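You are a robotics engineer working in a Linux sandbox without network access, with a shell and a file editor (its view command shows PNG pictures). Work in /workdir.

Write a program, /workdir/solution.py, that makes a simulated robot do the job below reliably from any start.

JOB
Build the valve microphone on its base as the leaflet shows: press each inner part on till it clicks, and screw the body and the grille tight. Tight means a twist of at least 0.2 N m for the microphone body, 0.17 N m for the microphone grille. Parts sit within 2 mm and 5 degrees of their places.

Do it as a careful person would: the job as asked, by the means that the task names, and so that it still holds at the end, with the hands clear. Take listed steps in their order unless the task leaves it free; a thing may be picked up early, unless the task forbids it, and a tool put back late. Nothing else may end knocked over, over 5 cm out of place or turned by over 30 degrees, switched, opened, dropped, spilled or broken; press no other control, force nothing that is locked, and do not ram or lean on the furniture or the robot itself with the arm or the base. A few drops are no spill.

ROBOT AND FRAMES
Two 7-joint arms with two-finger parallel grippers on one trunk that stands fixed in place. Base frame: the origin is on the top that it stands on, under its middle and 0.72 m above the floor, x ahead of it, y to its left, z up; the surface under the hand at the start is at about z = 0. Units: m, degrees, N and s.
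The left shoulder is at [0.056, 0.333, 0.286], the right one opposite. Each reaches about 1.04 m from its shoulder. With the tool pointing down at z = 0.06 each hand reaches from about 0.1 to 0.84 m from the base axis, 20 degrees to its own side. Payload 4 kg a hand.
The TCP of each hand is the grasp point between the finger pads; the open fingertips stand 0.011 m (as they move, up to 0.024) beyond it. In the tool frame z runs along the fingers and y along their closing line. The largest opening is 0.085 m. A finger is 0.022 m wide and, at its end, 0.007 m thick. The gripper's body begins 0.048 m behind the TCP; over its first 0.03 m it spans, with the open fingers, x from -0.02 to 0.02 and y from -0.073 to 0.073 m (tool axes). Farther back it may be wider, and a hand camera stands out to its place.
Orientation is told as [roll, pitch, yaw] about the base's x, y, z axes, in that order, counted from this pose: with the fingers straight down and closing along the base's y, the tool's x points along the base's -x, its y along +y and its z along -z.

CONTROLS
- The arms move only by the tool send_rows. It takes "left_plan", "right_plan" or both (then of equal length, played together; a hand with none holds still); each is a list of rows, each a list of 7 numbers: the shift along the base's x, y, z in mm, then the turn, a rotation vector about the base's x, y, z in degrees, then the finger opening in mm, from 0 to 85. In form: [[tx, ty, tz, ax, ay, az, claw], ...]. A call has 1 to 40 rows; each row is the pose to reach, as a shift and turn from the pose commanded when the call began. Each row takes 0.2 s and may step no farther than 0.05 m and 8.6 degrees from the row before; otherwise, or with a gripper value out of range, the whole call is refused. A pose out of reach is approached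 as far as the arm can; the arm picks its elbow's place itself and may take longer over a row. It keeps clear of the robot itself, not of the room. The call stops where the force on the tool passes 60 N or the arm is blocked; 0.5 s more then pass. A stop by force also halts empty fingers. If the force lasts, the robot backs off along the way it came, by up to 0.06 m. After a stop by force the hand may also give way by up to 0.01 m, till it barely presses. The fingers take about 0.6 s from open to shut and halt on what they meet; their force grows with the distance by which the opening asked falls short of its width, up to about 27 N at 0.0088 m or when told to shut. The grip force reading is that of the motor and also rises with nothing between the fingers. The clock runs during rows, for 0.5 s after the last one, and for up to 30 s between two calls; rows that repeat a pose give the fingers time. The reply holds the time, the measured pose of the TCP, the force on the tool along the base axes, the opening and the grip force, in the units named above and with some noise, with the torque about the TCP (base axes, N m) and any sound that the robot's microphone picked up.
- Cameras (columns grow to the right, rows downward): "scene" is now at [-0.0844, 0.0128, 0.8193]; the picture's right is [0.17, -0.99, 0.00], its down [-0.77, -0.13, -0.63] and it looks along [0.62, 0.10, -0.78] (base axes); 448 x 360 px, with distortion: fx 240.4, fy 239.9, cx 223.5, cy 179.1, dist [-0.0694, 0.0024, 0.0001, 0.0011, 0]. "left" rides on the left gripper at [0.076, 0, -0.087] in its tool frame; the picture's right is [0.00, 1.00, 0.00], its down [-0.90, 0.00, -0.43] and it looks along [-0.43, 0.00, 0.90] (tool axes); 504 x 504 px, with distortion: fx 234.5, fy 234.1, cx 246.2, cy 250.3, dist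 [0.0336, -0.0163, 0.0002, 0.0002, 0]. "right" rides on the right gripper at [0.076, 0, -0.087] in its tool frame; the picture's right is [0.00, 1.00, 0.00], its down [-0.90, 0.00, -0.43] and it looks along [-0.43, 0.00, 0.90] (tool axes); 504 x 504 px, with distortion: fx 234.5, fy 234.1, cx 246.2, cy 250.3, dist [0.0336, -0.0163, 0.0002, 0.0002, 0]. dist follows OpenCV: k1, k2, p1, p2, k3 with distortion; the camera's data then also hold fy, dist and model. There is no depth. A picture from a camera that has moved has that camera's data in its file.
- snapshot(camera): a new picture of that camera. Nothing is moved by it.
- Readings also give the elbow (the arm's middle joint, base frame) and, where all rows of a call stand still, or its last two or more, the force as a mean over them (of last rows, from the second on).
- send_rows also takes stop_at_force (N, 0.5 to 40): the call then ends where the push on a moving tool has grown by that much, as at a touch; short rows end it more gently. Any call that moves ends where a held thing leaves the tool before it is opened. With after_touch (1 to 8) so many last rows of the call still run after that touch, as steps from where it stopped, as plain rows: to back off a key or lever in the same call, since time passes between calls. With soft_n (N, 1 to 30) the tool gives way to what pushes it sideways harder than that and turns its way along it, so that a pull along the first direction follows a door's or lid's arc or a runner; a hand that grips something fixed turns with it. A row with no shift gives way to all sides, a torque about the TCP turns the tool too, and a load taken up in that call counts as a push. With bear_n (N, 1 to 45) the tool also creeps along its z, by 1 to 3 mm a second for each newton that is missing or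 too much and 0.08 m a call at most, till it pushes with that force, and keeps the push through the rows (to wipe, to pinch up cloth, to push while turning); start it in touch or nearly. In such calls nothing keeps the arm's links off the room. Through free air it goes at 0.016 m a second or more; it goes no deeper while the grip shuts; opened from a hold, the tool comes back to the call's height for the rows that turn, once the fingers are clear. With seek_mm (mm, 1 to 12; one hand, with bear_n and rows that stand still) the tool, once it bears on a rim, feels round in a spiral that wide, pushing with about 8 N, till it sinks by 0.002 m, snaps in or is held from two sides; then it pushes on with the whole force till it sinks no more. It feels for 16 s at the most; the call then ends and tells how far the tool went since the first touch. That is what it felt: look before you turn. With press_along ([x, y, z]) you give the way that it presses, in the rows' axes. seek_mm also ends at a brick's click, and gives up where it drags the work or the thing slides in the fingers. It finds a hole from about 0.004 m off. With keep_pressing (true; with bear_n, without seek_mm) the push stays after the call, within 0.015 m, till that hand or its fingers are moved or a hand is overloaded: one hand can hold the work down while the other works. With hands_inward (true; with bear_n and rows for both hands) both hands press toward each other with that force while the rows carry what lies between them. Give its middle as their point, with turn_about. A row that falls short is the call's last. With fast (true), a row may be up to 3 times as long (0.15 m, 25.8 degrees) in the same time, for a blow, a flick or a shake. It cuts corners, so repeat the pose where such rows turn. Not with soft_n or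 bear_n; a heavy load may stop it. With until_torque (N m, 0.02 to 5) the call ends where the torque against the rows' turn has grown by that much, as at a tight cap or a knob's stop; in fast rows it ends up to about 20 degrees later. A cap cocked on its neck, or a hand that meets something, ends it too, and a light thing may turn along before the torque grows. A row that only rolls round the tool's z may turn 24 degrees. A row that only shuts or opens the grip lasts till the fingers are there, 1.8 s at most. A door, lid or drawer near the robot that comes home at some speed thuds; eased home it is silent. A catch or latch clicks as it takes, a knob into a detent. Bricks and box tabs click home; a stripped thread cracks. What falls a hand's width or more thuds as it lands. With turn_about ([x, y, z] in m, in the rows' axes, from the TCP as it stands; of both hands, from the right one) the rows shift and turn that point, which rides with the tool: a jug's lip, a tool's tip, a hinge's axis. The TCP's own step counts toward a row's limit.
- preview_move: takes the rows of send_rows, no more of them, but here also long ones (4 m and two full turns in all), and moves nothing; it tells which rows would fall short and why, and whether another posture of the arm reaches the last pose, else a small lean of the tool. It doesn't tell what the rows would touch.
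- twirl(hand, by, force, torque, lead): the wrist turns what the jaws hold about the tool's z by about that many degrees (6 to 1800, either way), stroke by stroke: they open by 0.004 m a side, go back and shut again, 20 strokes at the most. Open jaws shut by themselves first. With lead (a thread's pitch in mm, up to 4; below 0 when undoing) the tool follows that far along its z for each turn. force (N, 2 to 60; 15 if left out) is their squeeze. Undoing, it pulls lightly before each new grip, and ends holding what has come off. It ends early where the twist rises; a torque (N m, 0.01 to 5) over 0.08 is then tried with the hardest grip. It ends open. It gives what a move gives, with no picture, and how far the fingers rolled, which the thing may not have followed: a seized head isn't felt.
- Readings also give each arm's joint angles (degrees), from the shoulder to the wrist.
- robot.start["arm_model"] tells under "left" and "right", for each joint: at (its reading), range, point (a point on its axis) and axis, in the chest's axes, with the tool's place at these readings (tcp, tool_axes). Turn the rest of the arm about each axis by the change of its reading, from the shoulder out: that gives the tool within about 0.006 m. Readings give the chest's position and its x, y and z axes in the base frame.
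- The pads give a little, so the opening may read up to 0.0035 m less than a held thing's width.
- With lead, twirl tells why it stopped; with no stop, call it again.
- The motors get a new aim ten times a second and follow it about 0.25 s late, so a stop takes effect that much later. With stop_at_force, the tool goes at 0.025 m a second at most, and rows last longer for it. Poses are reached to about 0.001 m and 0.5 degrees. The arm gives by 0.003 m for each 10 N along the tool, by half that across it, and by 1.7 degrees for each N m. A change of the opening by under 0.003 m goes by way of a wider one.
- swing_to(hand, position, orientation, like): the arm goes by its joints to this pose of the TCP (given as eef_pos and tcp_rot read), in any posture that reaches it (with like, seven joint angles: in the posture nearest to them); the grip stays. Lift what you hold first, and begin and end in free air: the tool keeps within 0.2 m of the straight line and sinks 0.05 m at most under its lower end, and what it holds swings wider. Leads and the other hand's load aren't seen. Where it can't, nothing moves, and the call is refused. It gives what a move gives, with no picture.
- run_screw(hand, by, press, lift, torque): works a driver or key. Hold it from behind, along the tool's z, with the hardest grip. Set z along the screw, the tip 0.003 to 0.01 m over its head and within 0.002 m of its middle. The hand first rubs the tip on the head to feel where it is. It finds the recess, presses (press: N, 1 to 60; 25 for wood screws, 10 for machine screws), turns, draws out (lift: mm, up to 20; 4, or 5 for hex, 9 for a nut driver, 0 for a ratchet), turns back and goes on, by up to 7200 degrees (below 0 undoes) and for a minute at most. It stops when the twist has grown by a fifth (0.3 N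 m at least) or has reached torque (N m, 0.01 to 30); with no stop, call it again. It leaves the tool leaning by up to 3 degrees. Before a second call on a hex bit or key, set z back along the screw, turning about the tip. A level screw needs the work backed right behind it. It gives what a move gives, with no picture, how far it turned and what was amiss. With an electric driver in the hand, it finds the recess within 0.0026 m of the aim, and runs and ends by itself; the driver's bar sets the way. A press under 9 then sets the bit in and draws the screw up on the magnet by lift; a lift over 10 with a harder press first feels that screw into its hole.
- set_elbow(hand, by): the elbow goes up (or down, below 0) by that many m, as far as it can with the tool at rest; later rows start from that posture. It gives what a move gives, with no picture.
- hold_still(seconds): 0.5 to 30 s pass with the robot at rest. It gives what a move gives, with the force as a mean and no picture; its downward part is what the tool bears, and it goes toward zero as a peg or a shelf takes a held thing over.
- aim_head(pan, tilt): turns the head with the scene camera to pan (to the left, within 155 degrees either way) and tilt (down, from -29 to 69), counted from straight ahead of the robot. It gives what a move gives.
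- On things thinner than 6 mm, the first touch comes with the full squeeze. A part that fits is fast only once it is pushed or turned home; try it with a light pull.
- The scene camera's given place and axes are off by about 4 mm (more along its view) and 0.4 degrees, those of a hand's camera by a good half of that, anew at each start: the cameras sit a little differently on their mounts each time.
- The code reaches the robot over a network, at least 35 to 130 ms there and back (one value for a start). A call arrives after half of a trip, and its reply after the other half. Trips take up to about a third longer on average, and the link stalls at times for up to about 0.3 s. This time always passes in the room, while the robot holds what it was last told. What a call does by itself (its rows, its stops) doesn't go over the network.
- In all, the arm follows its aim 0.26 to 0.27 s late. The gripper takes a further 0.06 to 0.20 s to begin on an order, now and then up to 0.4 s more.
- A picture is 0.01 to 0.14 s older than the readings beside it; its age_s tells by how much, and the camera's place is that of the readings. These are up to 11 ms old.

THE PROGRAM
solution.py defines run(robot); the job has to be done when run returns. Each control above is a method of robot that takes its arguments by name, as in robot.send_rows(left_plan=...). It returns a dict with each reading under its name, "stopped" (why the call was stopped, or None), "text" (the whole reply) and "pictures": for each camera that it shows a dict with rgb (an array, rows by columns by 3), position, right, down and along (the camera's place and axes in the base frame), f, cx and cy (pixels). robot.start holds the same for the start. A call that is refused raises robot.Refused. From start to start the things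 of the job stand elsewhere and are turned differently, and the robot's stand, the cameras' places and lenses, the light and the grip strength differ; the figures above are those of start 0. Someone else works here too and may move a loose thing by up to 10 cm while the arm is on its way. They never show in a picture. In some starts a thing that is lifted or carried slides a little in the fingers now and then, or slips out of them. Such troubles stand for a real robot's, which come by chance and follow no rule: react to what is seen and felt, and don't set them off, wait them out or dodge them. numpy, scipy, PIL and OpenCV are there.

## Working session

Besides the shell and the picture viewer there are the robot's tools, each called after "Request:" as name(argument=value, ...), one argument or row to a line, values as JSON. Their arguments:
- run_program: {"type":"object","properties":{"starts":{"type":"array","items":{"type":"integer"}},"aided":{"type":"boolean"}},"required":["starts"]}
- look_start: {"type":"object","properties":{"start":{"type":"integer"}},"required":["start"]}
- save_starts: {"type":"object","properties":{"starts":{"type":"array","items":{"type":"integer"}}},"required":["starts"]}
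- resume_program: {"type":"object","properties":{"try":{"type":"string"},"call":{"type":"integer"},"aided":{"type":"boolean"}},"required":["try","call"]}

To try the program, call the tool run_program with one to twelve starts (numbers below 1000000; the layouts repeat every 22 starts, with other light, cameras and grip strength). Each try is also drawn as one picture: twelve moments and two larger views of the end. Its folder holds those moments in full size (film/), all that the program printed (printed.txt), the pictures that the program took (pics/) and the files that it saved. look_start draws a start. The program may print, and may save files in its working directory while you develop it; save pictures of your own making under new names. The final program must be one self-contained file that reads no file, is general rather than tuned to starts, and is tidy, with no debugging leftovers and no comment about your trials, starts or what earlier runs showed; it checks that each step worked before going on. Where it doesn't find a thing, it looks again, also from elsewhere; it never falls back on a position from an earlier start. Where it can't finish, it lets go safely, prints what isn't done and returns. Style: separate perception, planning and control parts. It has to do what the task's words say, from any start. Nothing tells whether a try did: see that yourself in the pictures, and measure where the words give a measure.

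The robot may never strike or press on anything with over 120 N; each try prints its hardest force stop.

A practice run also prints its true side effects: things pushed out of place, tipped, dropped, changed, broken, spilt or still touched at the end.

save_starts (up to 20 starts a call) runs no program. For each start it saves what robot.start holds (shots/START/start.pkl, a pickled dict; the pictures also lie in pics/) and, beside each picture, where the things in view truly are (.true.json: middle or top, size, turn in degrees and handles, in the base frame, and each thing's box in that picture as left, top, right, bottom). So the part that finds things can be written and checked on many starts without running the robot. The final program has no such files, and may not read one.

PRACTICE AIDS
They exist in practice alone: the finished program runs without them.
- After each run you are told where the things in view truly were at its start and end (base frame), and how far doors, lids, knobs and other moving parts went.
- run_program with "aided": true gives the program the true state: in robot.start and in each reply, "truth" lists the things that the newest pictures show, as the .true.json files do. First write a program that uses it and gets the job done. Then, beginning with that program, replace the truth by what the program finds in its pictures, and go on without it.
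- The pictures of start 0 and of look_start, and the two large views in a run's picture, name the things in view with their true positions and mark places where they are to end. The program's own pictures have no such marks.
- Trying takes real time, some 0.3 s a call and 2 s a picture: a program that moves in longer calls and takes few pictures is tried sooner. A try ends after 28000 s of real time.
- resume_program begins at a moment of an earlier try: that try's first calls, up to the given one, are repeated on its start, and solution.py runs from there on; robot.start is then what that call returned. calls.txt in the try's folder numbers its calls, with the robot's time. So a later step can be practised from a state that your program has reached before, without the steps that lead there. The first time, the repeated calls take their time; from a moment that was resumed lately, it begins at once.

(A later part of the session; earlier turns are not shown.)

```bash
cd /workdir; cat src/20_looks.py src/22_views.py
```

```text
# =====================================================================================
# Perception: what things look like
# =====================================================================================

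# A colour is the mean of log(R, G, B), log(R/G) and log(B/G), each less that of the table's mat.
# A material is a mixture of blobs: (weight, the three means, the three spreads), all in hundredths.
PALETTE = {
    "mat": [(85, -4, 0, 0, 20, 1.3, 1.3), (12, -55, 1, 0, 25, 2, 2), (3, -110, 1, 1, 30, 2.5, 2.5)],
    "wood": [(82, 10, 24, -28, 20, 2.5, 4), (18, -45, 27, -29, 36, 3, 5)],
    "paper": [(70, 22, 10, 1, 19, 2, 2), (30, -35, 9, -1, 32, 3, 3)],
    "dark": [(54, -158, 11, 6, 64, 18, 20), (46, -98, 7, 7, 23, 3, 3)],
    "slate": [(92, -75, 8, 8, 27, 2, 3), (8, -114, 6, 7, 41, 4, 4)],
    "blue": [(36, -68, -6, 29, 56, 6, 7), (27, -105, -19, 45, 51, 7, 8), (19, -83, 1, 9, 43, 7, 8),
             (17, -47, -29, 54, 17, 6, 4)],
    "white": [(40, 22, 7, 1, 27, 4, 4), (39, -52, 6, -5, 44, 6, 12), (21, -92, -8, -7, 37, 13, 28)],
    "green": [(52, -56, -11, -25, 38, 21, 17), (27, -71, -48, -40, 26, 12, 7), (11, -11, -1, -5, 25, 7, 6),
              (10, -157, -37, -44, 40, 23, 13)],
    "anode": [(65, -83, 6, -4, 36, 5, 4), (25, -90, 8, 7, 30, 4, 5), (10, -76, 14, -10, 49, 9, 13)],
    "steel": [(56, -18, 9, 7, 37, 3, 3), (38, -64, 7, 0, 43, 6, 7), (7, 56, 3, 11, 15, 3, 3)],
    "red": [(42, -42, 105, -10, 21, 6, 3), (29, -47, 76, -4, 33, 22, 4), (29, -131, 104, -16, 38, 21, 8)],
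    "beige": [(52, -52, 11, -12, 30, 5, 5), (28, 14, 12, -7, 27, 2, 3), (20, -106, 19, -25, 41, 4, 6)],
    "brass": [(53, -66, 24, -67, 33, 6, 19), (30, -102, 34, -89, 31, 6, 15), (18, -47, 15, -29, 40, 5, 10)],
    "orange": [(41, -45, 60, -79, 32, 4, 13), (29, -24, 53, -52, 24, 4, 11), (16, -115, 76, -111, 30, 10, 24),
               (14, -36, 42, -32, 47, 8, 10)],
    "teal": [(100, -160, -45, 7, 35, 18, 4)],
    "mesh": [(81, -61, 3, -1, 30, 4, 3), (19, -56, 20, -16, 30, 6, 10)],
}
MATERIALS = list(PALETTE)
UNKNOWN = -1
COMMONNESS = np.array([{"mat": 0.7, "wood": 0.12, "paper": 0.05, "dark": 0.05}.get(name, 0.01)
                       for name in MATERIALS], np.float32)


def likelihoods(colours):
    """How likely these colours (3, rows, columns) are for each material."""
    result = np.zeros((len(MATERIALS),) + colours.shape[1:], np.float32)
    for plane, blobs in zip(result, PALETTE.values()):
        for blob in np.array(blobs, np.float32) / 100:
            square = np.sum(((colours - blob[1:4, None, None]) / blob[4:, None, None]) ** 2, axis=0)
            plane += blob[0] / blob[4:].prod() * np.exp(-0.5 * np.minimum(square, 80))
    return result + 0.05


class Lathe:
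    """A turned solid. Its outline runs outward, up and inward through (radius mm, height mm, material)."""

    def __init__(self, *outline, at=Pose(np.zeros(3), np.eye(3))):
        self.at = at
        self.corners = np.array([corner[:2] for corner in outline], float) / 1000
        self.materials = np.array([MATERIALS.index(c[2]) if len(c) > 2 else UNKNOWN for c in outline[1:]])
        self.spans = np.diff(self.corners, axis=0)
        self.normals = unit(self.spans[:, ::-1] * [1, -1])

    def lowest(self, poses):
        """The height of its lowest point when its part has these poses."""
        frames = poses @ self.at
        rise = frames.axis[..., 2:]
        heights = rise * self.corners[:, 1] - np.sqrt(np.maximum(1 - rise ** 2, 0.0)) * self.corners[:, 0]
        return frames.p[..., 2] + heights.min(axis=-1)

    def cast(self, eye, rays):
        """How far each ray goes till it meets the solid, and the material that it meets."""
        o, d = self.at.to_local(eye), (rays @ self.at.R)[:, None]
        (r0, z0), (dr, dz) = self.corners[:-1].T, self.spans.T
        rise, slope = r0 * dz + (o[2] - z0) * dr, d[..., 2] * dr
        a = dz ** 2 * np.sum(d[..., :2] ** 2, axis=-1) - slope ** 2
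        b = dz ** 2 * (d[..., :2] @ o[:2]) - rise * slope
        root = np.sqrt(np.maximum(b ** 2 - a * (dz ** 2 * (o[:2] @ o[:2]) - rise ** 2), 0.0))
        t = np.stack([-b - root, -b + root]) / np.where(a == 0, 1e-30, a)
        r, z = np.hypot(o[0] + t * d[..., 0], o[1] + t * d[..., 1]) - r0, o[2] + t * d[..., 2] - z0
        share = np.clip((r * dr + z * dz) / (dr ** 2 + dz ** 2), 0.0, 1.0)
        t = np.where(np.hypot(r - share * dr, z - share * dz) < 1e-5, t, np.inf).min(axis=0)
        return t.min(axis=1), self.materials[t.argmin(axis=1)]

    def edges(self, eye, spacing):
        """Points and directions along its rims and outlines as seen from the eye, hidden ones too."""
        o = self.at.to_local(eye)
        away, azimuth = np.hypot(o[0], o[1]) + 1e-9, bearing(o)
        # A face is turned to the eye where its normal's radial part * cos(angle from the eye) > limit.
        limit = (np.sum(self.normals * self.corners[:-1], axis=1) - self.normals[:, 1] * o[2]) / away
        known = self.materials != UNKNOWN
        points, directions = [], []
        for i, (r, z) in enumerate(self.corners[:-1]):
            if r > 0:
                angles = np.linspace(0.0, 360.0, int(2 * np.pi * r / spacing) + 4, endpoint=False)
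                below, above = (self.normals[j, 0] * np.cos(np.radians(angles)) > limit[j] for j in (i - 1, i))
                marked = (known[i - 1] and known[i] and self.materials[i - 1] != self.materials[i]
                          or self.normals[i - 1] @ self.normals[i] < 0.6)
                angles = azimuth + angles[(below != above) | (below & marked)]
                points.append(r * heading(angles) + z * UP)
                directions.append(heading(angles + 90))
            if abs(limit[i]) < self.normals[i, 0]:
                count = int(length(self.spans[i]) / spacing) + 1
                line = self.corners[i] + (np.arange(count)[:, None] + 0.5) / count * self.spans[i]
                for sign in (1, -1):
                    out = heading(azimuth + sign * np.degrees(np.arccos(limit[i] / self.normals[i, 0])))
                    points.append(line[:, :1] * out + line[:, 1:] * UP)
                    directions.append(np.tile(unit(self.spans[i] @ [out, UP]), (count, 1)))
        return self.at.to_world(np.concatenate(points)), np.concatenate(directions) @ self.at.R.T


SHAPES = {
    BASE: [Lathe((0, 0), (74.9, 0), (74.9, 11.2, "dark"), (45, 11.2, "slate"), (0, 11.2))],
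    TRANSFORMER: [Lathe((0, 0), (14.8, 0, "dark"), (14.8, 14, "blue"), (14.8, 19, "white"), (14.8, 25.5, "blue"),
                        (4.8, 25.5, "blue"), (4.8, 31.8, "white"), (0, 31.8, "white"))],
    CIRCUIT: [Lathe((0, 0), (9, 0, "white"), (9, 8.3, "white"), (20.5, 8.3, "green"), (20.5, 9.8, "green"),
                    (11.4, 9.8, "green"), (11.4, 19.7, "white"), (7.2, 19.7, "white"), (7.2, 9.8, "white"),
                    (0, 9.8, "green"))],
    VALVE: [Lathe((0, 0), (6, 0), (6, 17, "anode"), (9.2, 17, "anode"), (9.2, 17.6), (6.7, 17.6, "beige"),
                  (6.7, 39, "anode"), (9.2, 39, "anode"), (9.2, 43.8, "anode"), (9.7, 43.8), (9.7, 49.5),
                  (8.7, 51.5, "steel"), (0, 51.8, "steel"))],
    DAMPER: [Lathe((3.8, 12), (10.6, 12, "red"), (10.6, 0, "red"), (14.5, 0, "red"), (14.5, 13.6, "red"),
                   (3.8, 13.6, "red"), (3.8, 12, "red"))],
    BODY: [Lathe((22, 0), (26, 0, "beige"), (26, 103, "beige"), (22, 103, "beige"), (22, 113, "brass"),
                 (18, 113, "beige"), (18, 103, "beige"), (22, 103, "beige"), (22, 0, "beige"))],
    MOUNT: [Lathe((0, 0), (17.5, 0, "orange"), (17.5, 6, "orange"), (20.4, 6, "orange"), (20.4, 9.8, "orange"),
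                  (9.5, 9.8, "orange"), (9.5, 21, "orange"), (5, 21, "orange"), (5, 11, "orange"),
                  (0, 11, "orange"))],
    CAPSULE: [Lathe((0, 0), (4, 0, "steel"), (4, 9, "steel"), (6.6, 9, "white"), (6.6, 14.5, "white"),
                    (0, 14.5, "white")),
              Lathe((0, -6), (13, -6), (16.9, -6, "brass"), (16.9, 6, "brass"), (13, 6, "brass"), (0, 6),
                    at=Pose(0.031 * UP, turn([1.0, 0.0, 0.0], 90.0)))],
    GRILLE: [Lathe((0, 0), (25.9, 0, "mesh"), (25.9, 65, "mesh"), (23.9, 70.5, "mesh"), (14, 73, "steel"),
                   (0, 74, "steel"))],
}


@dataclass(frozen=True)
class Telltale:
    """What gives a part away in a picture."""
    materials: tuple
    least_blob: float       # a fainter blob of these materials is not worth a closer look
    usual_score: float      # what its shape scores where it is in plain view


TELLTALES = {       # those that are the least likely to be mistaken come first
    BASE: Telltale(("slate",), 0.16, 1.0),
    BODY: Telltale(("beige",), 0.36, 1.05),
    GRILLE: Telltale(("mesh", "steel"), 0.28, 0.95),
    DAMPER: Telltale(("red",), 0.42, 1.3),
    MOUNT: Telltale(("orange",), 0.38, 1.1),
    TRANSFORMER: Telltale(("blue",), 0.38, 1.0),
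    CIRCUIT: Telltale(("green",), 0.29, 0.95),
    CAPSULE: Telltale(("brass",), 0.25, 0.95),
    VALVE: Telltale(("anode", "steel"), 0.27, 0.8),
}


def lowest(part, poses):
    return np.min([lathe.lowest(poses) for lathe in SHAPES[part]], axis=0)


def cast(part, eye, rays):
    depths, materials = zip(*(lathe.cast(eye, rays) for lathe in SHAPES[part]))
    return np.min(depths, axis=0), np.choose(np.argmin(depths, axis=0), materials)


# =====================================================================================
# Perception: pictures
# =====================================================================================

CUBE = np.array(list(itertools.product((-1.0, 0.0, 1.0), repeat=3)))


def sample(image, pixels):
    """The image's values at pixels (..., 2); nothing outside of it."""
    flat = np.ascontiguousarray(pixels, np.float32).reshape(-1, pixels.shape[-2], 2)
    return cv2.remap(image, flat, None, cv2.INTER_LINEAR).reshape(pixels.shape[:-1] + image.shape[2:])


@dataclass
class Camera:
    """A pinhole camera; its frame's axes are the picture's right, down and along."""
    pose: Pose
    focal: np.ndarray
    centre: np.ndarray
    size: tuple

    def project(self, points):
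        local = self.pose.to_local(points)
        return local[..., :2] / np.maximum(local[..., 2:], 1e-4) * self.focal + self.centre

    def on_table(self, pixels, height=0.0):
        """Where the rays through these pixels come down to a height."""
        rays = np.c_[(pixels - self.centre) / self.focal, np.ones(len(pixels))] @ self.pose.R.T
        return self.pose.p + rays * (height - self.pose.p[2]) / np.minimum(rays[:, 2:], -1e-3)

    def silhouette(self, solids):
        """The pixels covered by convex solids, each given by its corners."""
        mask = np.zeros(self.size[::-1], np.uint8)
        for corners in solids:
            ahead = corners[self.pose.to_local(corners)[:, 2] > 0.005]
            if len(ahead):
                outline = cv2.convexHull(np.float32(self.project(ahead)))
                cv2.fillConvexPoly(mask, np.round(outline * 4).astype(np.int32), 1, shift=2)
        return mask > 0


def mat_colour(colours):
    """The colour of the table's grey-green mat among these colours (n, 3); None if it is scarce."""
    light, red, blue = colours.T
    likely = colours[(light > 4.1) & (np.abs(red + 0.015) < 0.095) & (np.abs(blue + 0.145) < 0.105)]
    if len(likely) < 200:
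        return None
    counts, reds, blues = np.histogram2d(likely[:, 1], likely[:, 2], 20)
    i, j = np.unravel_index(ndimage.gaussian_filter(counts, 1.0).argmax(), counts.shape)
    middle = np.array([0.0, reds[i:i + 2].mean(), blues[j:j + 2].mean()])
    return np.median(likely[length(likely[:, 1:] - middle[1:]) < 0.035], axis=0)


def edge_field(rgb):
    """For each pixel (cos 2a, sin 2a) of the edge's normal, scaled by its share of the strongest edge near."""
    opponents = np.float32([[1 / 3, 1, -0.35], [1 / 3, -1, -0.35], [1 / 3, 0, 0.7]])
    smooth = cv2.transform(cv2.GaussianBlur(rgb, (0, 0), 0.9), opponents.T)
    gx, gy = (cv2.Scharr(smooth, -1, *order, scale=1 / 32) for order in ((1, 0), (0, 1)))
    xx, yy, xy = (np.einsum("ijk,ijk->ij", a, b) for a, b in ((gx, gx), (gy, gy), (gx, gy)))
    strongest = cv2.GaussianBlur(cv2.dilate(xx + yy, np.ones((5, 5))), (0, 0), 1.0)
    return np.dstack([xx - yy, 2 * xy]) / (strongest + (1.0 + 0.012 * smooth[..., 0]) ** 2)[..., None]


class View:
    """A picture made ready for matching: its edges and, for each material, the evidence from -1 to 1."""

    def __init__(self, picture, side, pose, covers, mat_colours):
        """side and pose are the camera's; covers are solids whose pixels tell nothing;
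        mat_colours are the mat's colours in this camera's pictures so far, and get this one's added."""
        self.side = side
        self.camera = camera = Camera(pose, np.array([picture["f"], picture["fy"]]),
                                      np.array([picture["cx"], picture["cy"]]), picture["rgb"].shape[1::-1])
        lens = np.c_[np.diag(np.r_[camera.focal, 1.0])[:, :2], np.r_[camera.centre, 1.0]]
        maps = cv2.initUndistortRectifyMap(lens, np.array(picture["dist"], float), None, lens,
                                           camera.size, cv2.CV_32FC1)
        rgb = cv2.remap(np.float32(picture["rgb"]), *maps, cv2.INTER_CUBIC, borderMode=cv2.BORDER_REPLICATE)
        logs = np.log(np.maximum(cv2.GaussianBlur(rgb, (0, 0), 0.7), 0.0) + 8.0)
        colours = np.stack([logs.mean(axis=2), logs[..., 0] - logs[..., 1], logs[..., 2] - logs[..., 1]])

        self.open = np.pad(~camera.silhouette(covers)[2:-2, 2:-2], 2)
        own = mat_colour(colours[:, self.open].T[::7])
        mat_colours += [] if own is None else [own]
        mat = np.median(mat_colours or [(4.9, 0.0, -0.14)], axis=0)
        if own is not None and length(own[1:] - mat[1:]) < 0.03:
            mat = own
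        chances = likelihoods(colours - np.float32(mat)[:, None, None])
        overall = np.tensordot(COMMONNESS, chances, 1) + 0.2
        self.evidence = np.uint8(128.5 + 127 * self.open * (chances - overall) / (chances + overall))
        likeliest = np.argmax(COMMONNESS[:, None, None] * chances, axis=0)
        likeliest[(likeliest == MATERIALS.index("mat")) & (rgb[..., 0] > 248)] = MATERIALS.index("paper")
        self.labels = np.where(self.open & (overall > 0.5), likeliest, UNKNOWN).astype(np.int8)
        self.edges = edge_field(rgb) * self.open[..., None]

    def evidence_at(self, materials, pixels):
        """The evidence for one material at each pixel."""
        width, height = self.camera.size
        inside = np.clip(pixels, 0, (width - 1, height - 1))
        inside[..., 1] += materials * height
        return (sample(self.evidence.reshape(-1, width), inside) - np.float32(128)) / 127

    def where(self, *materials):
        return np.isin(self.labels, [MATERIALS.index(name) for name in materials])

    def sight(self, point):
        """From a point to the camera."""
        return self.camera.pose.p - point

    def at(self, image, points):
        """An image of this view at the pixels that show these points, or else at its border."""
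        pixels = np.clip(self.camera.project(points) + 0.5, 0, np.array(self.camera.size) - 1).astype(int)
        return image[pixels[..., 1], pixels[..., 0]]


# =====================================================================================
# Perception: matching shapes to pictures
# =====================================================================================


class Template:
    """Points on, around and along the edges of a part, as a view shows it in about this pose."""
    RAYS = 23

    def __init__(self, part, pose, view):
        eye, middle = pose.to_local(view.camera.pose.p), part.height / 2 * UP
        steps = np.linspace(-1.25, 1.25, self.RAYS) * part.size
        targets = middle + np.stack(grid(steps, steps), axis=-1) @ frame_along(middle - eye)[:, :2].T
        rays = unit(targets - eye)
        depth, materials = cast(part, eye, rays)
        if pose.tilt > 45:      # steel that does not face up mirrors the table
            materials[materials == MATERIALS.index("steel")] = UNKNOWN
        missed = np.isinf(depth)
        apart, nearest = ndimage.distance_transform_edt(missed.reshape(self.RAYS, -1), return_indices=True)
        materials = materials.reshape(self.RAYS, -1)[tuple(nearest)].ravel()
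        inside, around = ~missed & (materials != UNKNOWN), missed & (apart.ravel() < 2.3)

        rims, ways = map(np.concatenate, zip(*(lathe.edges(eye, part.size / 8) for lathe in SHAPES[part])))
        seen = cast(part, eye, unit(rims - eye))[0] > length(rims - eye) - 0.001
        rims, ahead = rims[seen], rims[seen] + 1e-4 * ways[seen]
        du, dv = unit(view.camera.project(pose.to_world(ahead)) - view.camera.project(pose.to_world(rims))).T
        normals = np.c_[dv ** 2 - du ** 2, -2 * du * dv]
        weights = 1 / (np.mean(np.maximum(normals @ normals.T, 0) ** 2, axis=1) + 0.1)      # rare directions count more

        self.view, self.count = view, len(rims)
        self.points = np.float32(np.concatenate([rims, eye + depth[inside, None] * rays[inside], targets[around]]))
        self.normals = np.float32(normals * weights[:, None] / weights.sum())
        self.materials = np.r_[materials[inside], materials[around]]
        self.weights = np.r_[np.full(inside.sum(), 0.45 / inside.sum()), np.full(around.sum(), -0.2 / around.sum())]

    def scores(self, poses):
        """How well the picture bears out each of these poses: about 1 for a match, under 0.4 for none."""
        camera = self.view.camera
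        seen = camera.pose.inverse() @ poses
        local = np.float32(seen.R) @ self.points.T + np.float32(seen.p)[..., None]
        depth = np.maximum(local[:, 2], 1e-4)
        pixels = np.stack([local[:, i] / depth * np.float32(camera.focal[i]) + np.float32(camera.centre[i])
                           for i in (0, 1)], axis=-1)
        edges = sample(self.view.edges, pixels[:, :self.count]).reshape(len(pixels), -1) @ self.normals.ravel()
        return edges + self.view.evidence_at(self.materials, pixels[:, self.count:]) @ self.weights


def climb(score, spreads, rounds, samples):
    """The numbers near zero that score best, found by moving and shrinking a cloud of tries."""
    random, mean, shape = np.random.default_rng(0), np.zeros(len(spreads)), np.eye(len(spreads))
    for _ in range(rounds):
        tries = mean + np.r_[0 * mean[None], random.normal(size=(samples, len(mean)))] @ shape.T
        best = tries[np.argsort(-score(tries * spreads))[:samples // 8]]
        scatter = (best - mean).T @ (best - mean) / len(best)
        shape = np.linalg.cholesky(0.85 * scatter + 0.15 * shape @ shape.T)
        mean = np.average(best, axis=0, weights=np.arange(len(best), 0, -1))
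    return mean * spreads


def unsteadiness(part, R):
    """How unlikely the part is to rest turned this way, as a share of a match's score."""
    tilt = angle_between(R[..., 2], UP)
    if not part.round:      # on the edge of its disc, it comes to lie at a lesser tilt
        tilt = tilt * (1.4 - 0.4 * np.abs(R[..., 2, 1]))
    if part.height > 2.5 * part.radius:
        return np.interp(tilt, (0, 5, 25, 55, 75, 90, 105, 125, 160, 180),
                         (0.0, 0.08, 0.7, 0.7, 0.12, 0.0, 0.12, 0.7, 0.7, 0.2))
    return np.interp(tilt, (0, 5, 95, 120), (0.0, 0.04, 0.04, 0.2))


def doubt(part, poses):
    """What is taken off a match's score because the part would be unsteady, afloat or sunk in the table."""
    if part is BASE:
        return 0.0
    bottom = lowest(part, poses)
    return unsteadiness(part, poses.R) + 40 * np.abs(bottom - np.clip(bottom, -0.001, BOARD_TOP + 0.001))


@dataclass
class Match:
    part: Part
    pose: Pose
    scores: np.ndarray      # one for each view

    @property
    def score(self):
        return float(np.mean(self.scores) - doubt(self.part, self.pose))

    @property
    def middle(self):
        return self.part.middle(self.pose)

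    def overlaps(self, other):
        """Whether the two parts could not both be where they are seen."""
        return min(self.part.gap(self.pose, other.middle), other.part.gap(other.pose, self.middle)) < 0.003

    def stands_free(self, view):
        """Whether a view shows mostly the mat, a board or the base's plate around it."""
        hull = self.part.hull(self.pose)
        wide = view.camera.silhouette([hull + 0.5 * self.part.radius * unit(hull - self.middle)])
        around = wide & ~view.camera.silhouette([hull]) & view.open
        return view.where("mat", "wood", "slate")[around].sum() > 0.55 * around.sum()


def refine(part, pose, views, shift, lift=0.0, tilt=0.0, spin=0.0, rounds=8, samples=120):
    """The best match near a pose. The part may shift level, lift, tilt and spin by about so much."""
    templates = [Template(part, pose, view) for view in views]
    middle = part.middle(pose)

    def moved(changes):
        R = pose.R @ Rotation.from_rotvec(changes[:, 3:], degrees=True).as_matrix()
        return Pose(middle + changes[:, :3] - R[..., 2] * part.height / 2, R)

    def score(changes):
        poses = moved(changes)
        return np.mean([template.scores(poses) for template in templates], axis=0) - doubt(part, poses)

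    spreads = np.array([shift, shift, lift, tilt, tilt, 0.0 if part.round else spin])
    free = np.eye(6)[spreads > 0]
    best = moved(climb(lambda x: score(x @ free), free @ spreads, rounds, samples)[None] @ free)
    return Match(part, best[0], np.array([t.scores(best)[0] for t in templates]) / TELLTALES[part].usual_score)


def resting(part, R, middle, view, floor=0.0):
    """The part turned by R, resting on a floor, with its middle on the view's line to this point."""
    height = floor - lowest(part, Pose(-R[:, 2] * part.height / 2, R))
    place = view.camera.on_table(view.camera.project(middle[None]), height)[0]
    return Pose(place - R[:, 2] * part.height / 2, R)


def match_upright(part, middle, views, reach, floors=(0.0,)):
    """The best match with the part standing on one of the floors, its middle within reach of this one."""
    yaws = (0.0,) if part.round else (0.0, 45.0, 90.0, 135.0)
    matches = []
    for floor in floors:
        rough = [refine(part, resting(part, turn_z(yaw), middle, views[-1], floor), views, reach, spin=15, rounds=5)
                 for yaw in yaws]
        matches.append(refine(part, max(rough, key=lambda m: m.score).pose, views, 0.0015, spin=5))
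    return max(matches, key=lambda m: m.score)


def match_any_way(part, middle, views, reach, floor):
    """The best match with the part turned any way, its middle within reach of this one."""
    rings = ((0, 1), (25, 5), (55, 8), (90, 12), (125, 8), (155, 5), (180, 1))
    turns = [turn_z(360.0 * k / count) @ turn_y(float(tilt)) @ turn_z(spin) for tilt, count in rings
             for k in range(count) for spin in ((0.0,) if part.round else (0.0, 45.0, 90.0, 135.0))]
    matches = [refine(part, resting(part, R, middle, views[-1], floor + 0.002), views, reach, 0.003, rounds=4, samples=56)
               for R in turns if unsteadiness(part, R) < 0.3]
    for keep, shift, angle in ((6, 0.003, 12), (3, 0.0015, 6), (1, 0.001, 3)):
        matches = [refine(part, match.pose, views, shift, shift, angle, 1.5 * angle)
                   for match in sorted(matches, key=lambda m: -m.score)[:keep]]
    return matches[0]


def likely_places(part, view, table, hidden):
    """Points over the table where a view shows blobs of the part's size and colours, the best first."""
    cell = max(0.003, part.radius / 8)
    x, y = (np.arange(low, high, cell) for low, high in zip(table.min(axis=0), table.max(axis=0)))
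    points = np.stack(grid(x, y, part.height / 2), axis=-1).reshape(len(x), len(y), 3)
    colour = np.max([view.evidence[MATERIALS.index(name)] for name in TELLTALES[part].materials], axis=0)
    thing = view.open & view.camera.silhouette([table_points(table)]) & ~view.where("mat", "wood", "slate")
    value = (0.6 * np.maximum(colour / 127 - 1, 0) + 0.5 * thing) * ~hidden
    plan = sample(np.float32(value), view.camera.project(points))
    size = np.sqrt(part.radius * part.size) / cell
    blobs = cv2.GaussianBlur(plan, (0, 0), 0.5 * size) - cv2.GaussianBlur(plan, (0, 0), 1.5 * size)
    peaks = (blobs > TELLTALES[part].least_blob) & (blobs == ndimage.maximum_filter(blobs, int(2 * size)))
    found = points[peaks][np.argsort(-blobs[peaks])]
    return found[depth_within(table, found) > 0.0]


def depth_within(outline, points):
    """How far points lie inside a convex outline (n, 2) that runs anticlockwise."""
    inward = unit(np.roll(outline, -1, axis=0) - outline)[:, ::-1] * [-1, 1]
    return np.min(points[..., :2] @ inward.T - np.sum(outline * inward, axis=1), axis=-1)


def table_points(table, spacing=0.05):
    """Points all over the table's mat, its corners among them."""
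    along, across = table[1] - table[0], table[3] - table[0]
    a, b = grid(*(np.linspace(0.0, 1.0, 2 + int(length(side) / spacing)) for side in (along, across)))
    return np.c_[table[0] + a[:, None] * along + b[:, None] * across, np.zeros(len(a))]


def find_table(views):
    """The outline of the table's mat in the head camera's views; None if they show none."""
    corners = []
    for view in views:
        mat = cv2.morphologyEx(np.uint8(view.where("mat")), cv2.MORPH_OPEN, np.ones((5, 5)))
        _, pieces, statistics, _ = cv2.connectedComponentsWithStats(mat)
        large = 1 + np.flatnonzero(statistics[1:, cv2.CC_STAT_AREA] > 1500)
        corners += [view.camera.on_table(np.argwhere(np.isin(pieces, large))[:, ::-1])[:, :2]]
    corners = np.float32(np.concatenate(corners))
    if not len(corners):
        return None
    return np.float64(cv2.convexHull(cv2.boxPoints(cv2.minAreaRect(corners * 1000)))[:, 0]) / 1000


def leaflet_solids(pose):
    """The corners of the card, of the plate that it stands on and of its two props."""
    half, top = LEAFLET_WIDTH / 2, np.array([-LEAFLET_LEAN, 0.0, LEAFLET_HEIGHT])
    sides, rear = np.array([[0.0, -half, 0.0], [0.0, half, 0.0]]), np.array([-LEAFLET_DEPTH, 0.0, 0.0])
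    props = [0.64 * side + [0 * top, 0.6 * top, 0.9 * rear] for side in sides]
    return [pose.to_world(solid) for solid in (np.r_[sides, sides + top], np.r_[sides, sides + rear], *props)]


def match_leaflet(views, table):
    """The leaflet's pose, and the share of it that looks right in these views."""
    values = []
    for view in views:
        over_table = view.camera.silhouette([table_points(table)])
        value = np.select([view.where("paper"), view.where("mat", "wood"), over_table], [1.0, -1.0, 0.4], -0.4)
        values.append(np.float32(value * view.open))

    def pose(place):
        return Pose(np.r_[place[:2], 0.0] + heading(place[2]) * LEAFLET_LEAN / 2, turn_z(place[2]))

    def covered(place):
        solids = leaflet_solids(pose(place))
        return np.concatenate([value[view.camera.silhouette(solids)] for view, value in zip(views, values)])

    def improved(place, spreads, rounds):
        return place + climb(lambda changes: np.array([covered(place + change).sum() for change in changes]),
                             np.array(spreads), rounds, 40)

    middles = table_points(table, 0.04) + LEAFLET_HEIGHT / 3 * UP
    paper = sum(sample(cv2.blur(np.float32(view.where("paper")), (41, 41)), view.camera.project(middles))
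                for view in views)
    places = [improved(np.r_[middles[paper.argmax(), :2], yaw], (0.04, 0.04, 12.0), 4) for yaw in range(0, 360, 30)]
    places = [improved(place, (0.015, 0.015, 5.0), 8) for place in sorted(places, key=lambda p: -covered(p).sum())[:4]]
    best = max(places, key=lambda place: covered(place).sum())
    return pose(best), float(np.sum(covered(best) > 0) / max(np.sum(covered(best) != 0), 1))


def match_base(view, table, leaflet):
    """The base anywhere in a view; None if it shows none."""
    places = likely_places(BASE, view, table, view.camera.silhouette(leaflet_solids(leaflet)))
    matches = [match_upright(BASE, place, [view], 0.015) for place in places[:5]]
    return max((match for match in matches if match.score > 0.65), key=lambda match: match.score, default=None)


def badge_bearing(view, base):
    """The bearing from the base's axis at which a view shows its badge; None if it does not."""
    angles, heights = grid(bearing(view.sight(base.p)) + np.arange(-65.0, 66.0), np.linspace(-0.003, 0.003, 7))
    points = base.p + BADGE_RADIUS * heading(angles) + (BADGE_HEIGHT + heights[:, None]) * UP
    teal = np.maximum(view.evidence_at(MATERIALS.index("teal"), view.camera.project(points)), 0.0)
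    return np.average(angles, weights=teal) if teal.sum() > 12 else None


def base_from_size(view, place):
    """Where a view shows the base near a place, with its distance taken from its size in the picture."""
    along = unit(view.sight(place.p))
    rough = [refine(BASE, place.shifted(nearer * along), [view], 0.001, 0.002, rounds=5)
             for nearer in np.linspace(-0.012, 0.012, 7)]
    return refine(BASE, max(rough, key=lambda match: match.score).pose, [view], 0.0006, 0.002).pose.p


def fit_mount(views, places):
    """The correction of a camera's pose that brings the places where its views show the base together.

    Also gives the base's place, and how far off the worst view remains.
    """
    rows, values = [], []
    for view, place in zip(views, places):
        R, sight = view.camera.pose.R, view.sight(place)
        weights = frame_along(sight).T * [[1.0], [1.0], [0.3]]
        rows.append(weights @ np.c_[-R, np.cross(sight, np.eye(3)) @ R, np.eye(3)[:, :2]])
        values.append(weights @ place)
    priors = np.eye(8)[:6] * 0.00015 / np.array([0.002, 0.002, 0.0045, 0.0035, 0.0035, 0.0035])[:, None]
    A, b = np.concatenate(rows + [priors]), np.concatenate(values + [np.zeros(6)])
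    x = np.linalg.lstsq(A, b, rcond=None)[0]
    return Pose(x[:3], Rotation.from_rotvec(x[3:6]).as_matrix()), np.r_[x[6:], 0.0], np.abs(A @ x - b).max()
```

```bash
cd /workdir; cat src/24_sight.py; cat src/40_control.py
```

```text
# =====================================================================================
# Perception: keeping track of things
# =====================================================================================

GONE, LIKELY, FOUND, SURE = 0.27, 0.52, 0.62, 0.85      # match scores
SEARCH_RANGE = 0.58         # farther than this, the small parts may be overlooked


@dataclass(eq=False)
class Hint:
    """A place where one view seems to show a missing part."""
    match: Match
    view: View


def rod_solids(rods):
    return [(np.linspace(start, end, 6)[:, None] + 1.1 * radius * unit(CUBE)).reshape(-1, 3)
            for start, end, radius in rods]


class Sight:
    """Keeps the world up to date from the pictures that it is given."""

    def __init__(self, world):
        self.world = world
        self.mounts = {side: standing(np.zeros(3)) for side in SIDES}
        self.mat_colours = {camera: [] for camera in (*SIDES, "scene")}
        self.recent = deque(maxlen=8)       # the latest views from the hands
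        self.hints, self.refuted = [], []
        self.doubtful = {}                  # the parts that were found with a poor match -> that match
        self.last_seen = None               # where the part that was lost last had been
        self.cells = self.unsearched = None

    # ---- pictures

    @staticmethod
    def _axes(picture):
        return np.stack([unit(picture[name]) for name in ("right", "down", "along")], axis=1)

    def head_view(self, picture):
        pose = Pose(np.array(picture["position"], float), self._axes(picture))
        return View(picture, "scene", pose, rod_solids(robot_rods(SIDES)), self.mat_colours["scene"])

    def hand_view(self, picture, side, tcp, opening):
        axes = self._axes(picture)
        tool = Pose(tcp, axes @ CAMERA_AXES.T)
        pose = Pose(tcp + tool.R @ CAMERA_AT, axes) @ self.mounts[side]
        covers = [tool.to_world(solid) for solid in gripper_solids(opening)]
        self.recent.append(View(picture, side, pose, covers, self.mat_colours[side]))
        return self.recent[-1]

    # ---- the room and the cameras

    def read_room(self, views):
        """Finds the table, the leaflet and the base in views from the head; True if all are there."""
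        table = find_table(views)
        if table is None:
            return False
        leaflet, share = match_leaflet(views, table)
        if share < 0.8:
            return False
        self.world.table, self.world.leaflet = table, leaflet
        self.cells = table_points(table) + 0.02 * UP
        self.search_anew()
        return any(self.find_base(view) for view in views[::-1])

    def find_base(self, view):
        match = match_base(view, self.world.table, self.world.leaflet)
        if match is not None:
            self.world.places[BASE] = match.pose
        return match is not None

    def calibrate(self, views, places):
        """Learns how a hand's camera sits from its views of the base; False if they do not agree."""
        correction, base, misfit = fit_mount(views, [base_from_size(*pair) for pair in zip(views, places)])
        if misfit > 0.001:
            return False
        side = views[0].side
        self.mounts[side] = self.mounts[side] @ correction
        self.world.places[BASE] = standing(base)
        for view in self.recent:
            if view.side == side:
                view.camera.pose = view.camera.pose @ correction
        return True

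    def best_match(self, part, middle, views, reach, good_enough=np.inf):
        """The best match near a point: an upright one, unless the part clearly leans or lies."""
        on_base = length((middle - self.world.places[BASE].p)[:2]) < BASE.radius
        floors = (BASE_PLATE,) if on_base else (0.0, BOARD_TOP)
        upright = match_upright(part, middle, views, reach, floors)
        if upright.score >= good_enough:
            return upright
        turned = match_any_way(part, middle, views, reach, floors[0])
        return turned if turned.pose.tilt > 5 and turned.score > upright.score else upright

    # ---- parts whose place is known

    def lose(self, part, place):
        """Gives up a part's pose: it has to be searched for again, beginning at this place."""
        self.world.places.pop(part, None)
        if part in self.doubtful:
            self.refuted.append(self.doubtful.pop(part))
        self.last_seen = place
        self.unsearched[:] = True

    def shows(self, view, part, pose):
        """Whether nothing keeps a view from showing a part in this pose."""
        middle, eye = part.middle(pose), view.camera.pose.p
        return (length(eye - middle) < SEARCH_RANGE and view.at(view.open, part.hull(pose)).mean() > 0.9
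                and Obstacles(self.world, view.side, without=(part,)).in_sight(eye, middle, 0.5 * part.radius))

    def check(self, view):
        """Whether a view shows all the loose parts near it in their places. Others are searched for."""
        gone = [(part, pose) for part, pose in self.world.places.items()
                if part is not BASE and length(view.sight(pose.p)) < 0.42 and self.shows(view, part, pose)
                and refine(part, pose, [view], 0.003, rounds=4).score < GONE]
        for part, pose in gone:
            self.lose(part, pose.p)
        if gone:
            self.search(view)
        return not gone

    def locate(self, part, views):
        """Finds out exactly how a part stands, leans or lies; False if it is not there."""
        match = self.best_match(part, part.middle(self.world.places[part]), views, 0.005)
        return self._settle(part, match, views[-1], match.score > FOUND and match.scores.min() > 0.4)

    def follow(self, part, view):
        """Shifts a part's place to where one view shows it; False if it is not there."""
        known = self.world.places[part]
        near, far = (refine(part, pose, [view], 0.0008, spin=2)
                     for pose in (known, refine(part, known, [view], 0.003, spin=4).pose))
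        match = far if far.score > near.score + 0.1 else near
        return self._settle(part, match, view, match.score > (0.55 if part is BASE else 0.38))

    def _settle(self, part, match, view, good):
        if good:
            self.world.places[part] = match.pose
            self.doubtful.pop(part, None)
        else:
            self.lose(part, match.pose.p)
            self.search(view)
        return good

    # ---- missing parts

    def search_anew(self):
        self.unsearched, self.refuted = np.ones(len(self.cells), bool), []

    def search(self, view):
        """Looks for the missing parts in a view. A part is found once two views agree on it."""
        if BASE in self.world.missing and not self.find_base(view):
            return
        for hint in sorted(self.hints, key=lambda hint: -hint.match.score):
            match = hint.match
            if (hint in self.hints and angle_between(view.sight(match.middle), hint.view.sight(match.middle)) > 25
                    and self.shows(view, match.part, match.pose)):
                self._try_hint(hint, view)
        hidden = view.camera.silhouette(self._known_solids(view.side))
        for part in TELLTALES:
            if part in self.world.missing:
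                self._gather_hints(part, view, hidden)
        self.unsearched &= ~(view.at(view.open & ~hidden, self.cells) & (length(view.sight(self.cells)) < SEARCH_RANGE))

    def refute(self, hint):
        if hint in self.hints:
            self.hints.remove(hint)
            self.refuted.append(hint.match)

    def _known_solids(self, side):
        world = self.world
        parts = [part.hull(pose) for part, pose in world.places.items() if part not in (BASE, *self.doubtful)]
        stack = Part("stack", 0.03, world.stack_top).hull(world.places[BASE])
        card = [(solid[:, None] + 0.015 * CUBE).reshape(-1, 3) for solid in leaflet_solids(world.leaflet)]
        return parts + [stack] + card + rod_solids(robot_rods([OTHER[side]]))

    def _gather_hints(self, part, view, hidden):
        sure = [hint.match for hint in self.hints if hint.match.score > SURE]
        if any(match.part is part for match in sure):
            return
        tried = [match.middle for match in [hint.match for hint in self.hints] + self.refuted if match.part is part]
        hidden = hidden | view.camera.silhouette([match.part.hull(match.pose) for match in sure])
        for place in likely_places(part, view, self.world.table, hidden)[:4]:
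            if length(view.sight(place)) > SEARCH_RANGE + 0.1:
                continue
            new = all(length((place - middle)[:2]) > 0.02 for middle in tried)
            match = self.best_match(part, place, [view], 0.006 + part.height / 10, good_enough=0.75 if new else -np.inf)
            if match.score > SURE or new and match.score > LIKELY and match.stands_free(view):
                self.hints.append(Hint(match, view))
            if match.score > SURE:
                return

    def _try_hint(self, hint, view):
        part = hint.match.part
        match = self.best_match(part, hint.match.middle, [view, hint.view], 0.006, good_enough=SURE)
        rivals = [other for other in self.doubtful.values() if other.overlaps(match)]
        room = Obstacles(self.world, view.side, without=(BASE, *self.doubtful)).distance(match.middle)
        if match.score < max([FOUND] + [r.score for r in rivals]) or match.scores.min() < 0.48 or room < 0.003:
            return self.refute(hint)
        for rival in rivals:
            self.lose(rival.part, None)
        self.world.places[part] = match.pose
        if match.score < SURE:
            self.doubtful[part] = match
        self.hints = [other for other in self.hints if other.match.part is not part
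                      and not (other.match.overlaps(match) and other.match.score < match.score)]

    def least_searched(self):
        """The point on the table at which a look is most likely to turn up a missing part; None if none is."""
        cells = self.cells[self.unsearched]
        cells = cells[Obstacles(self.world, SIDES[0]).distance(cells) > 0.005]
        if not len(cells):
            return None
        centre, spread = (self.world.places[BASE].p, 0.3) if self.last_seen is None else (self.last_seen, 0.08)
        nearness = np.exp(-(length(cells[:, None] - cells) / 0.15) ** 2)
        best = cells[np.argmax(nearness @ np.exp(-length(cells - centre) / spread))]
        self.unsearched &= length(self.cells - best) > 0.06
        return best

    # ---- free room

    def seen_free(self, points):
        """Whether a recent view has shown the mat or a board right through these points."""
        flat = points.reshape(-1, 3)
        free = np.zeros(len(flat), bool)
        for view in self.recent:
            labels = view.at(view.labels, flat)
            free |= (labels == MATERIALS.index("mat")) | (labels == MATERIALS.index("wood")) & (flat[:, 2] > BOARD_TOP)
        return (free & (depth_within(self.world.table, flat) > 0)).reshape(points.shape[:-1])


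# =====================================================================================
# Control: the arms
# =====================================================================================

ROW_SHIFT, ROW_TURN = 0.04, 7.0     # the longest row in free air
SQUEEZE = 0.010                     # the opening asked falls short of a part's width by this


class Mishap(Exception):
    """A step did not go as planned. It may be tried again."""


class Refused(Mishap):
    """The robot has refused a call."""


class NoWay(Mishap):
    """An arm can't get to where it was to go."""


class Dropped(Mishap):
    """A part has left the fingers."""

    def __init__(self, part, place):
        super().__init__(f"the {part.name} slipped out of the fingers")
        self.place = place


class Hopeless(Exception):
    """The job can't be finished."""


class Rig:
    """The robot, its latest readings and all that it has heard."""

    def __init__(self, robot):
        self.robot, self.readings, self.sounds = robot, robot.start, []

    def call(self, control, **arguments):
        try:
            reply = getattr(self.robot, control)(**arguments)
        except self.robot.Refused as refusal:
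            raise Refused(f"{control} was refused: {refusal}") from None
        self.readings = reply
        self.sounds += [line for line in reply["text"].splitlines() if line.startswith("heard")]
        return reply

    def picture(self, camera):
        return self.robot.snapshot(camera=camera)["pictures"][camera]

    def heard(self, sound, since):
        return any(sound in line for line in self.sounds[since:])


def straight(start, goal, step=ROW_SHIFT):
    """Poses, one a row, along the straight line from start to goal."""
    spin = rotation_vector(goal.R @ start.R.T)
    count = int(max(length(goal.p - start.p) / step, length(spin) / ROW_TURN)) + 1
    share = np.linspace(0.0, 1.0, count + 1)[1:, None]
    return Pose(start.p + share * (goal.p - start.p),
                Rotation.from_rotvec(share * spin, degrees=True).as_matrix() @ start.R)


def swings(side, start, end):
    """Postures that cut the way from one posture to another into stretches without a wide bow or a dip."""
    points = forward(side, np.linspace(start, end, 9))[2].p
    bow = length(points - np.linspace(points[0], points[-1], 9)).max()
    if bow < 0.14 and points[:, 2].min() > points[[0, -1], 2].min() - 0.03:
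        return [end]
    return swings(side, start, (start + end) / 2) + swings(side, (start + end) / 2, end)


class Arm:
    def __init__(self, rig, side):
        self.rig, self.side = rig, side
        self.claw = WIDE_OPEN       # the opening asked
        self.part = None            # what it holds, and how
        self.grasp = None

    def reading(self, name):
        return np.array(self.rig.readings[f"{self.side}_{name}"], float)

    @property
    def pose(self):
        turned = Rotation.from_euler("xyz", self.reading("tcp_rot"), degrees=True).as_matrix()
        return Pose(self.reading("eef_pos"), turned @ TOOL_DOWN)

    @property
    def opening(self):
        return float(self.reading("opening"))

    @property
    def posture(self):
        return inverse(self.side, self.pose)[0]

    @property
    def load_pose(self):
        return self.pose @ self.grasp.hold.inverse()

    def balls(self):
        hand = hand_balls(max(self.opening, self.claw))
        return hand if self.part is None else np.concatenate([hand, load_balls(self.part, self.grasp.hold)])

    # ---- moves

    def command(self, control, **arguments):
        """Calls one of the robot's controls; tells why it stopped, if it did."""
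        stopped = self.rig.call(control, **arguments)["stopped"]
        if self.part is not None and self.opening < self.grasp.width - 0.006:
            part, self.part = self.part, None
            raise Dropped(part, self.pose.p * [1.0, 1.0, 0.0])
        return stopped

    def send(self, rows, **options):
        """Plays rows of shift (m) and turn."""
        plan = [[*map(float, row[:3] * 1000), *map(float, row[3:]), float(self.claw * 1000)] for row in rows]
        return self.command("send_rows", **{f"{self.side}_plan": plan}, **options)

    def stay(self, rows, **options):
        return self.send(np.zeros((rows, 6)), **options)

    def follow(self, poses, rest=1, **options):
        """Goes through the poses in as few calls as can be; tells why it stopped, if it did."""
        first = 0
        while first < len(poses.p):
            here, ahead = self.pose, poses[first:first + 40 - rest]
            rows = np.c_[ahead.p - here.p, rotation_vector(ahead.R @ here.R.T)]
            rows = rows[:np.argmax(np.r_[length(rows[:, 3:]), 180.0] > 150.0)]
            if not len(rows) or length(rows[0, :3]) > 0.049 or length(rows[0, 3:]) > 8.5:
                return "the hand fell short of its way"
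            first += len(rows)
            stopped = self.send(np.concatenate([rows] + [rows[-1:]] * rest), **options)
            if stopped:
                return stopped
        return None

    def move_to(self, goal, step=ROW_SHIFT):
        self._require(self.follow(straight(self.pose, goal, step)))

    def _require(self, stopped):
        if stopped:
            raise Mishap(f"the {self.side} arm was stopped: {stopped}")

    def steered(self, goal, point):
        """A pose that puts a point of the tool's frame where the goal does, sparing small turns.

        The joints' play makes a small turn cost more accuracy than it gains.
        """
        R = self.pose.R
        if length(rotation_vector(goal.R @ R.T)) > 0.9:
            return goal
        return Pose(goal.p + (goal.R - R) @ point, R)

    def feel_to(self, goal, step=0.002, force=3.0, point=np.zeros(3)):
        """Goes to a pose slowly; True if it touched something. A touch counts when it repeats."""
        since = len(self.rig.sounds)
        for attempt in range(5):
            before = self.pose
            if not self.follow(straight(before, self.steered(goal, point), step), stop_at_force=force):
                return False
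            progress = (self.pose.p - before.p) @ unit(goal.p - before.p)
            if self.rig.sounds[since:] or attempt and progress < 0.0007:
                break
            step = min(step, 0.002)
        return True

    def travel(self, path):
        """Follows a path of postures: by the joints, which keeps the elbow up, or else by rows."""
        for start, end in zip(path, path[1:]):
            for posture in swings(self.side, start, end):
                if not self.swing(posture):
                    rows = np.linspace(self.posture, posture, 2 + int(np.abs(posture - self.posture).sum() / 2.5))
                    self._require(self.follow(forward(self.side, rows[1:])[2]))
        if self.part is None and abs(self.opening - self.claw) > 0.004:
            self.stay(3)

    def swing(self, posture):
        """Goes to a posture by the joints; False if the robot refuses to."""
        tool = forward(self.side, posture)[2]
        orientation = roll_pitch_yaw(tool.R @ TOOL_DOWN)
        try:
            self._require(self.command("swing_to", hand=self.side, position=tool.p.tolist(),
                                       orientation=orientation.tolist(), like=posture.tolist()))
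        except Refused:
            return False
        return True

    # ---- the fingers

    def set_opening(self, width):
        self.claw = float(np.clip(width, 0.0, WIDE_OPEN))
        self.stay(3)

    def grip(self, part, grasp):
        """Shuts the fingers; True if something as wide as the part is between them."""
        self.set_opening(grasp.width - SQUEEZE)
        if -0.004 < self.opening - grasp.width < 0.003:
            self.part, self.grasp = part, grasp
        return self.part is not None

    def release(self, width):
        self.part = None
        self.set_opening(width)
```

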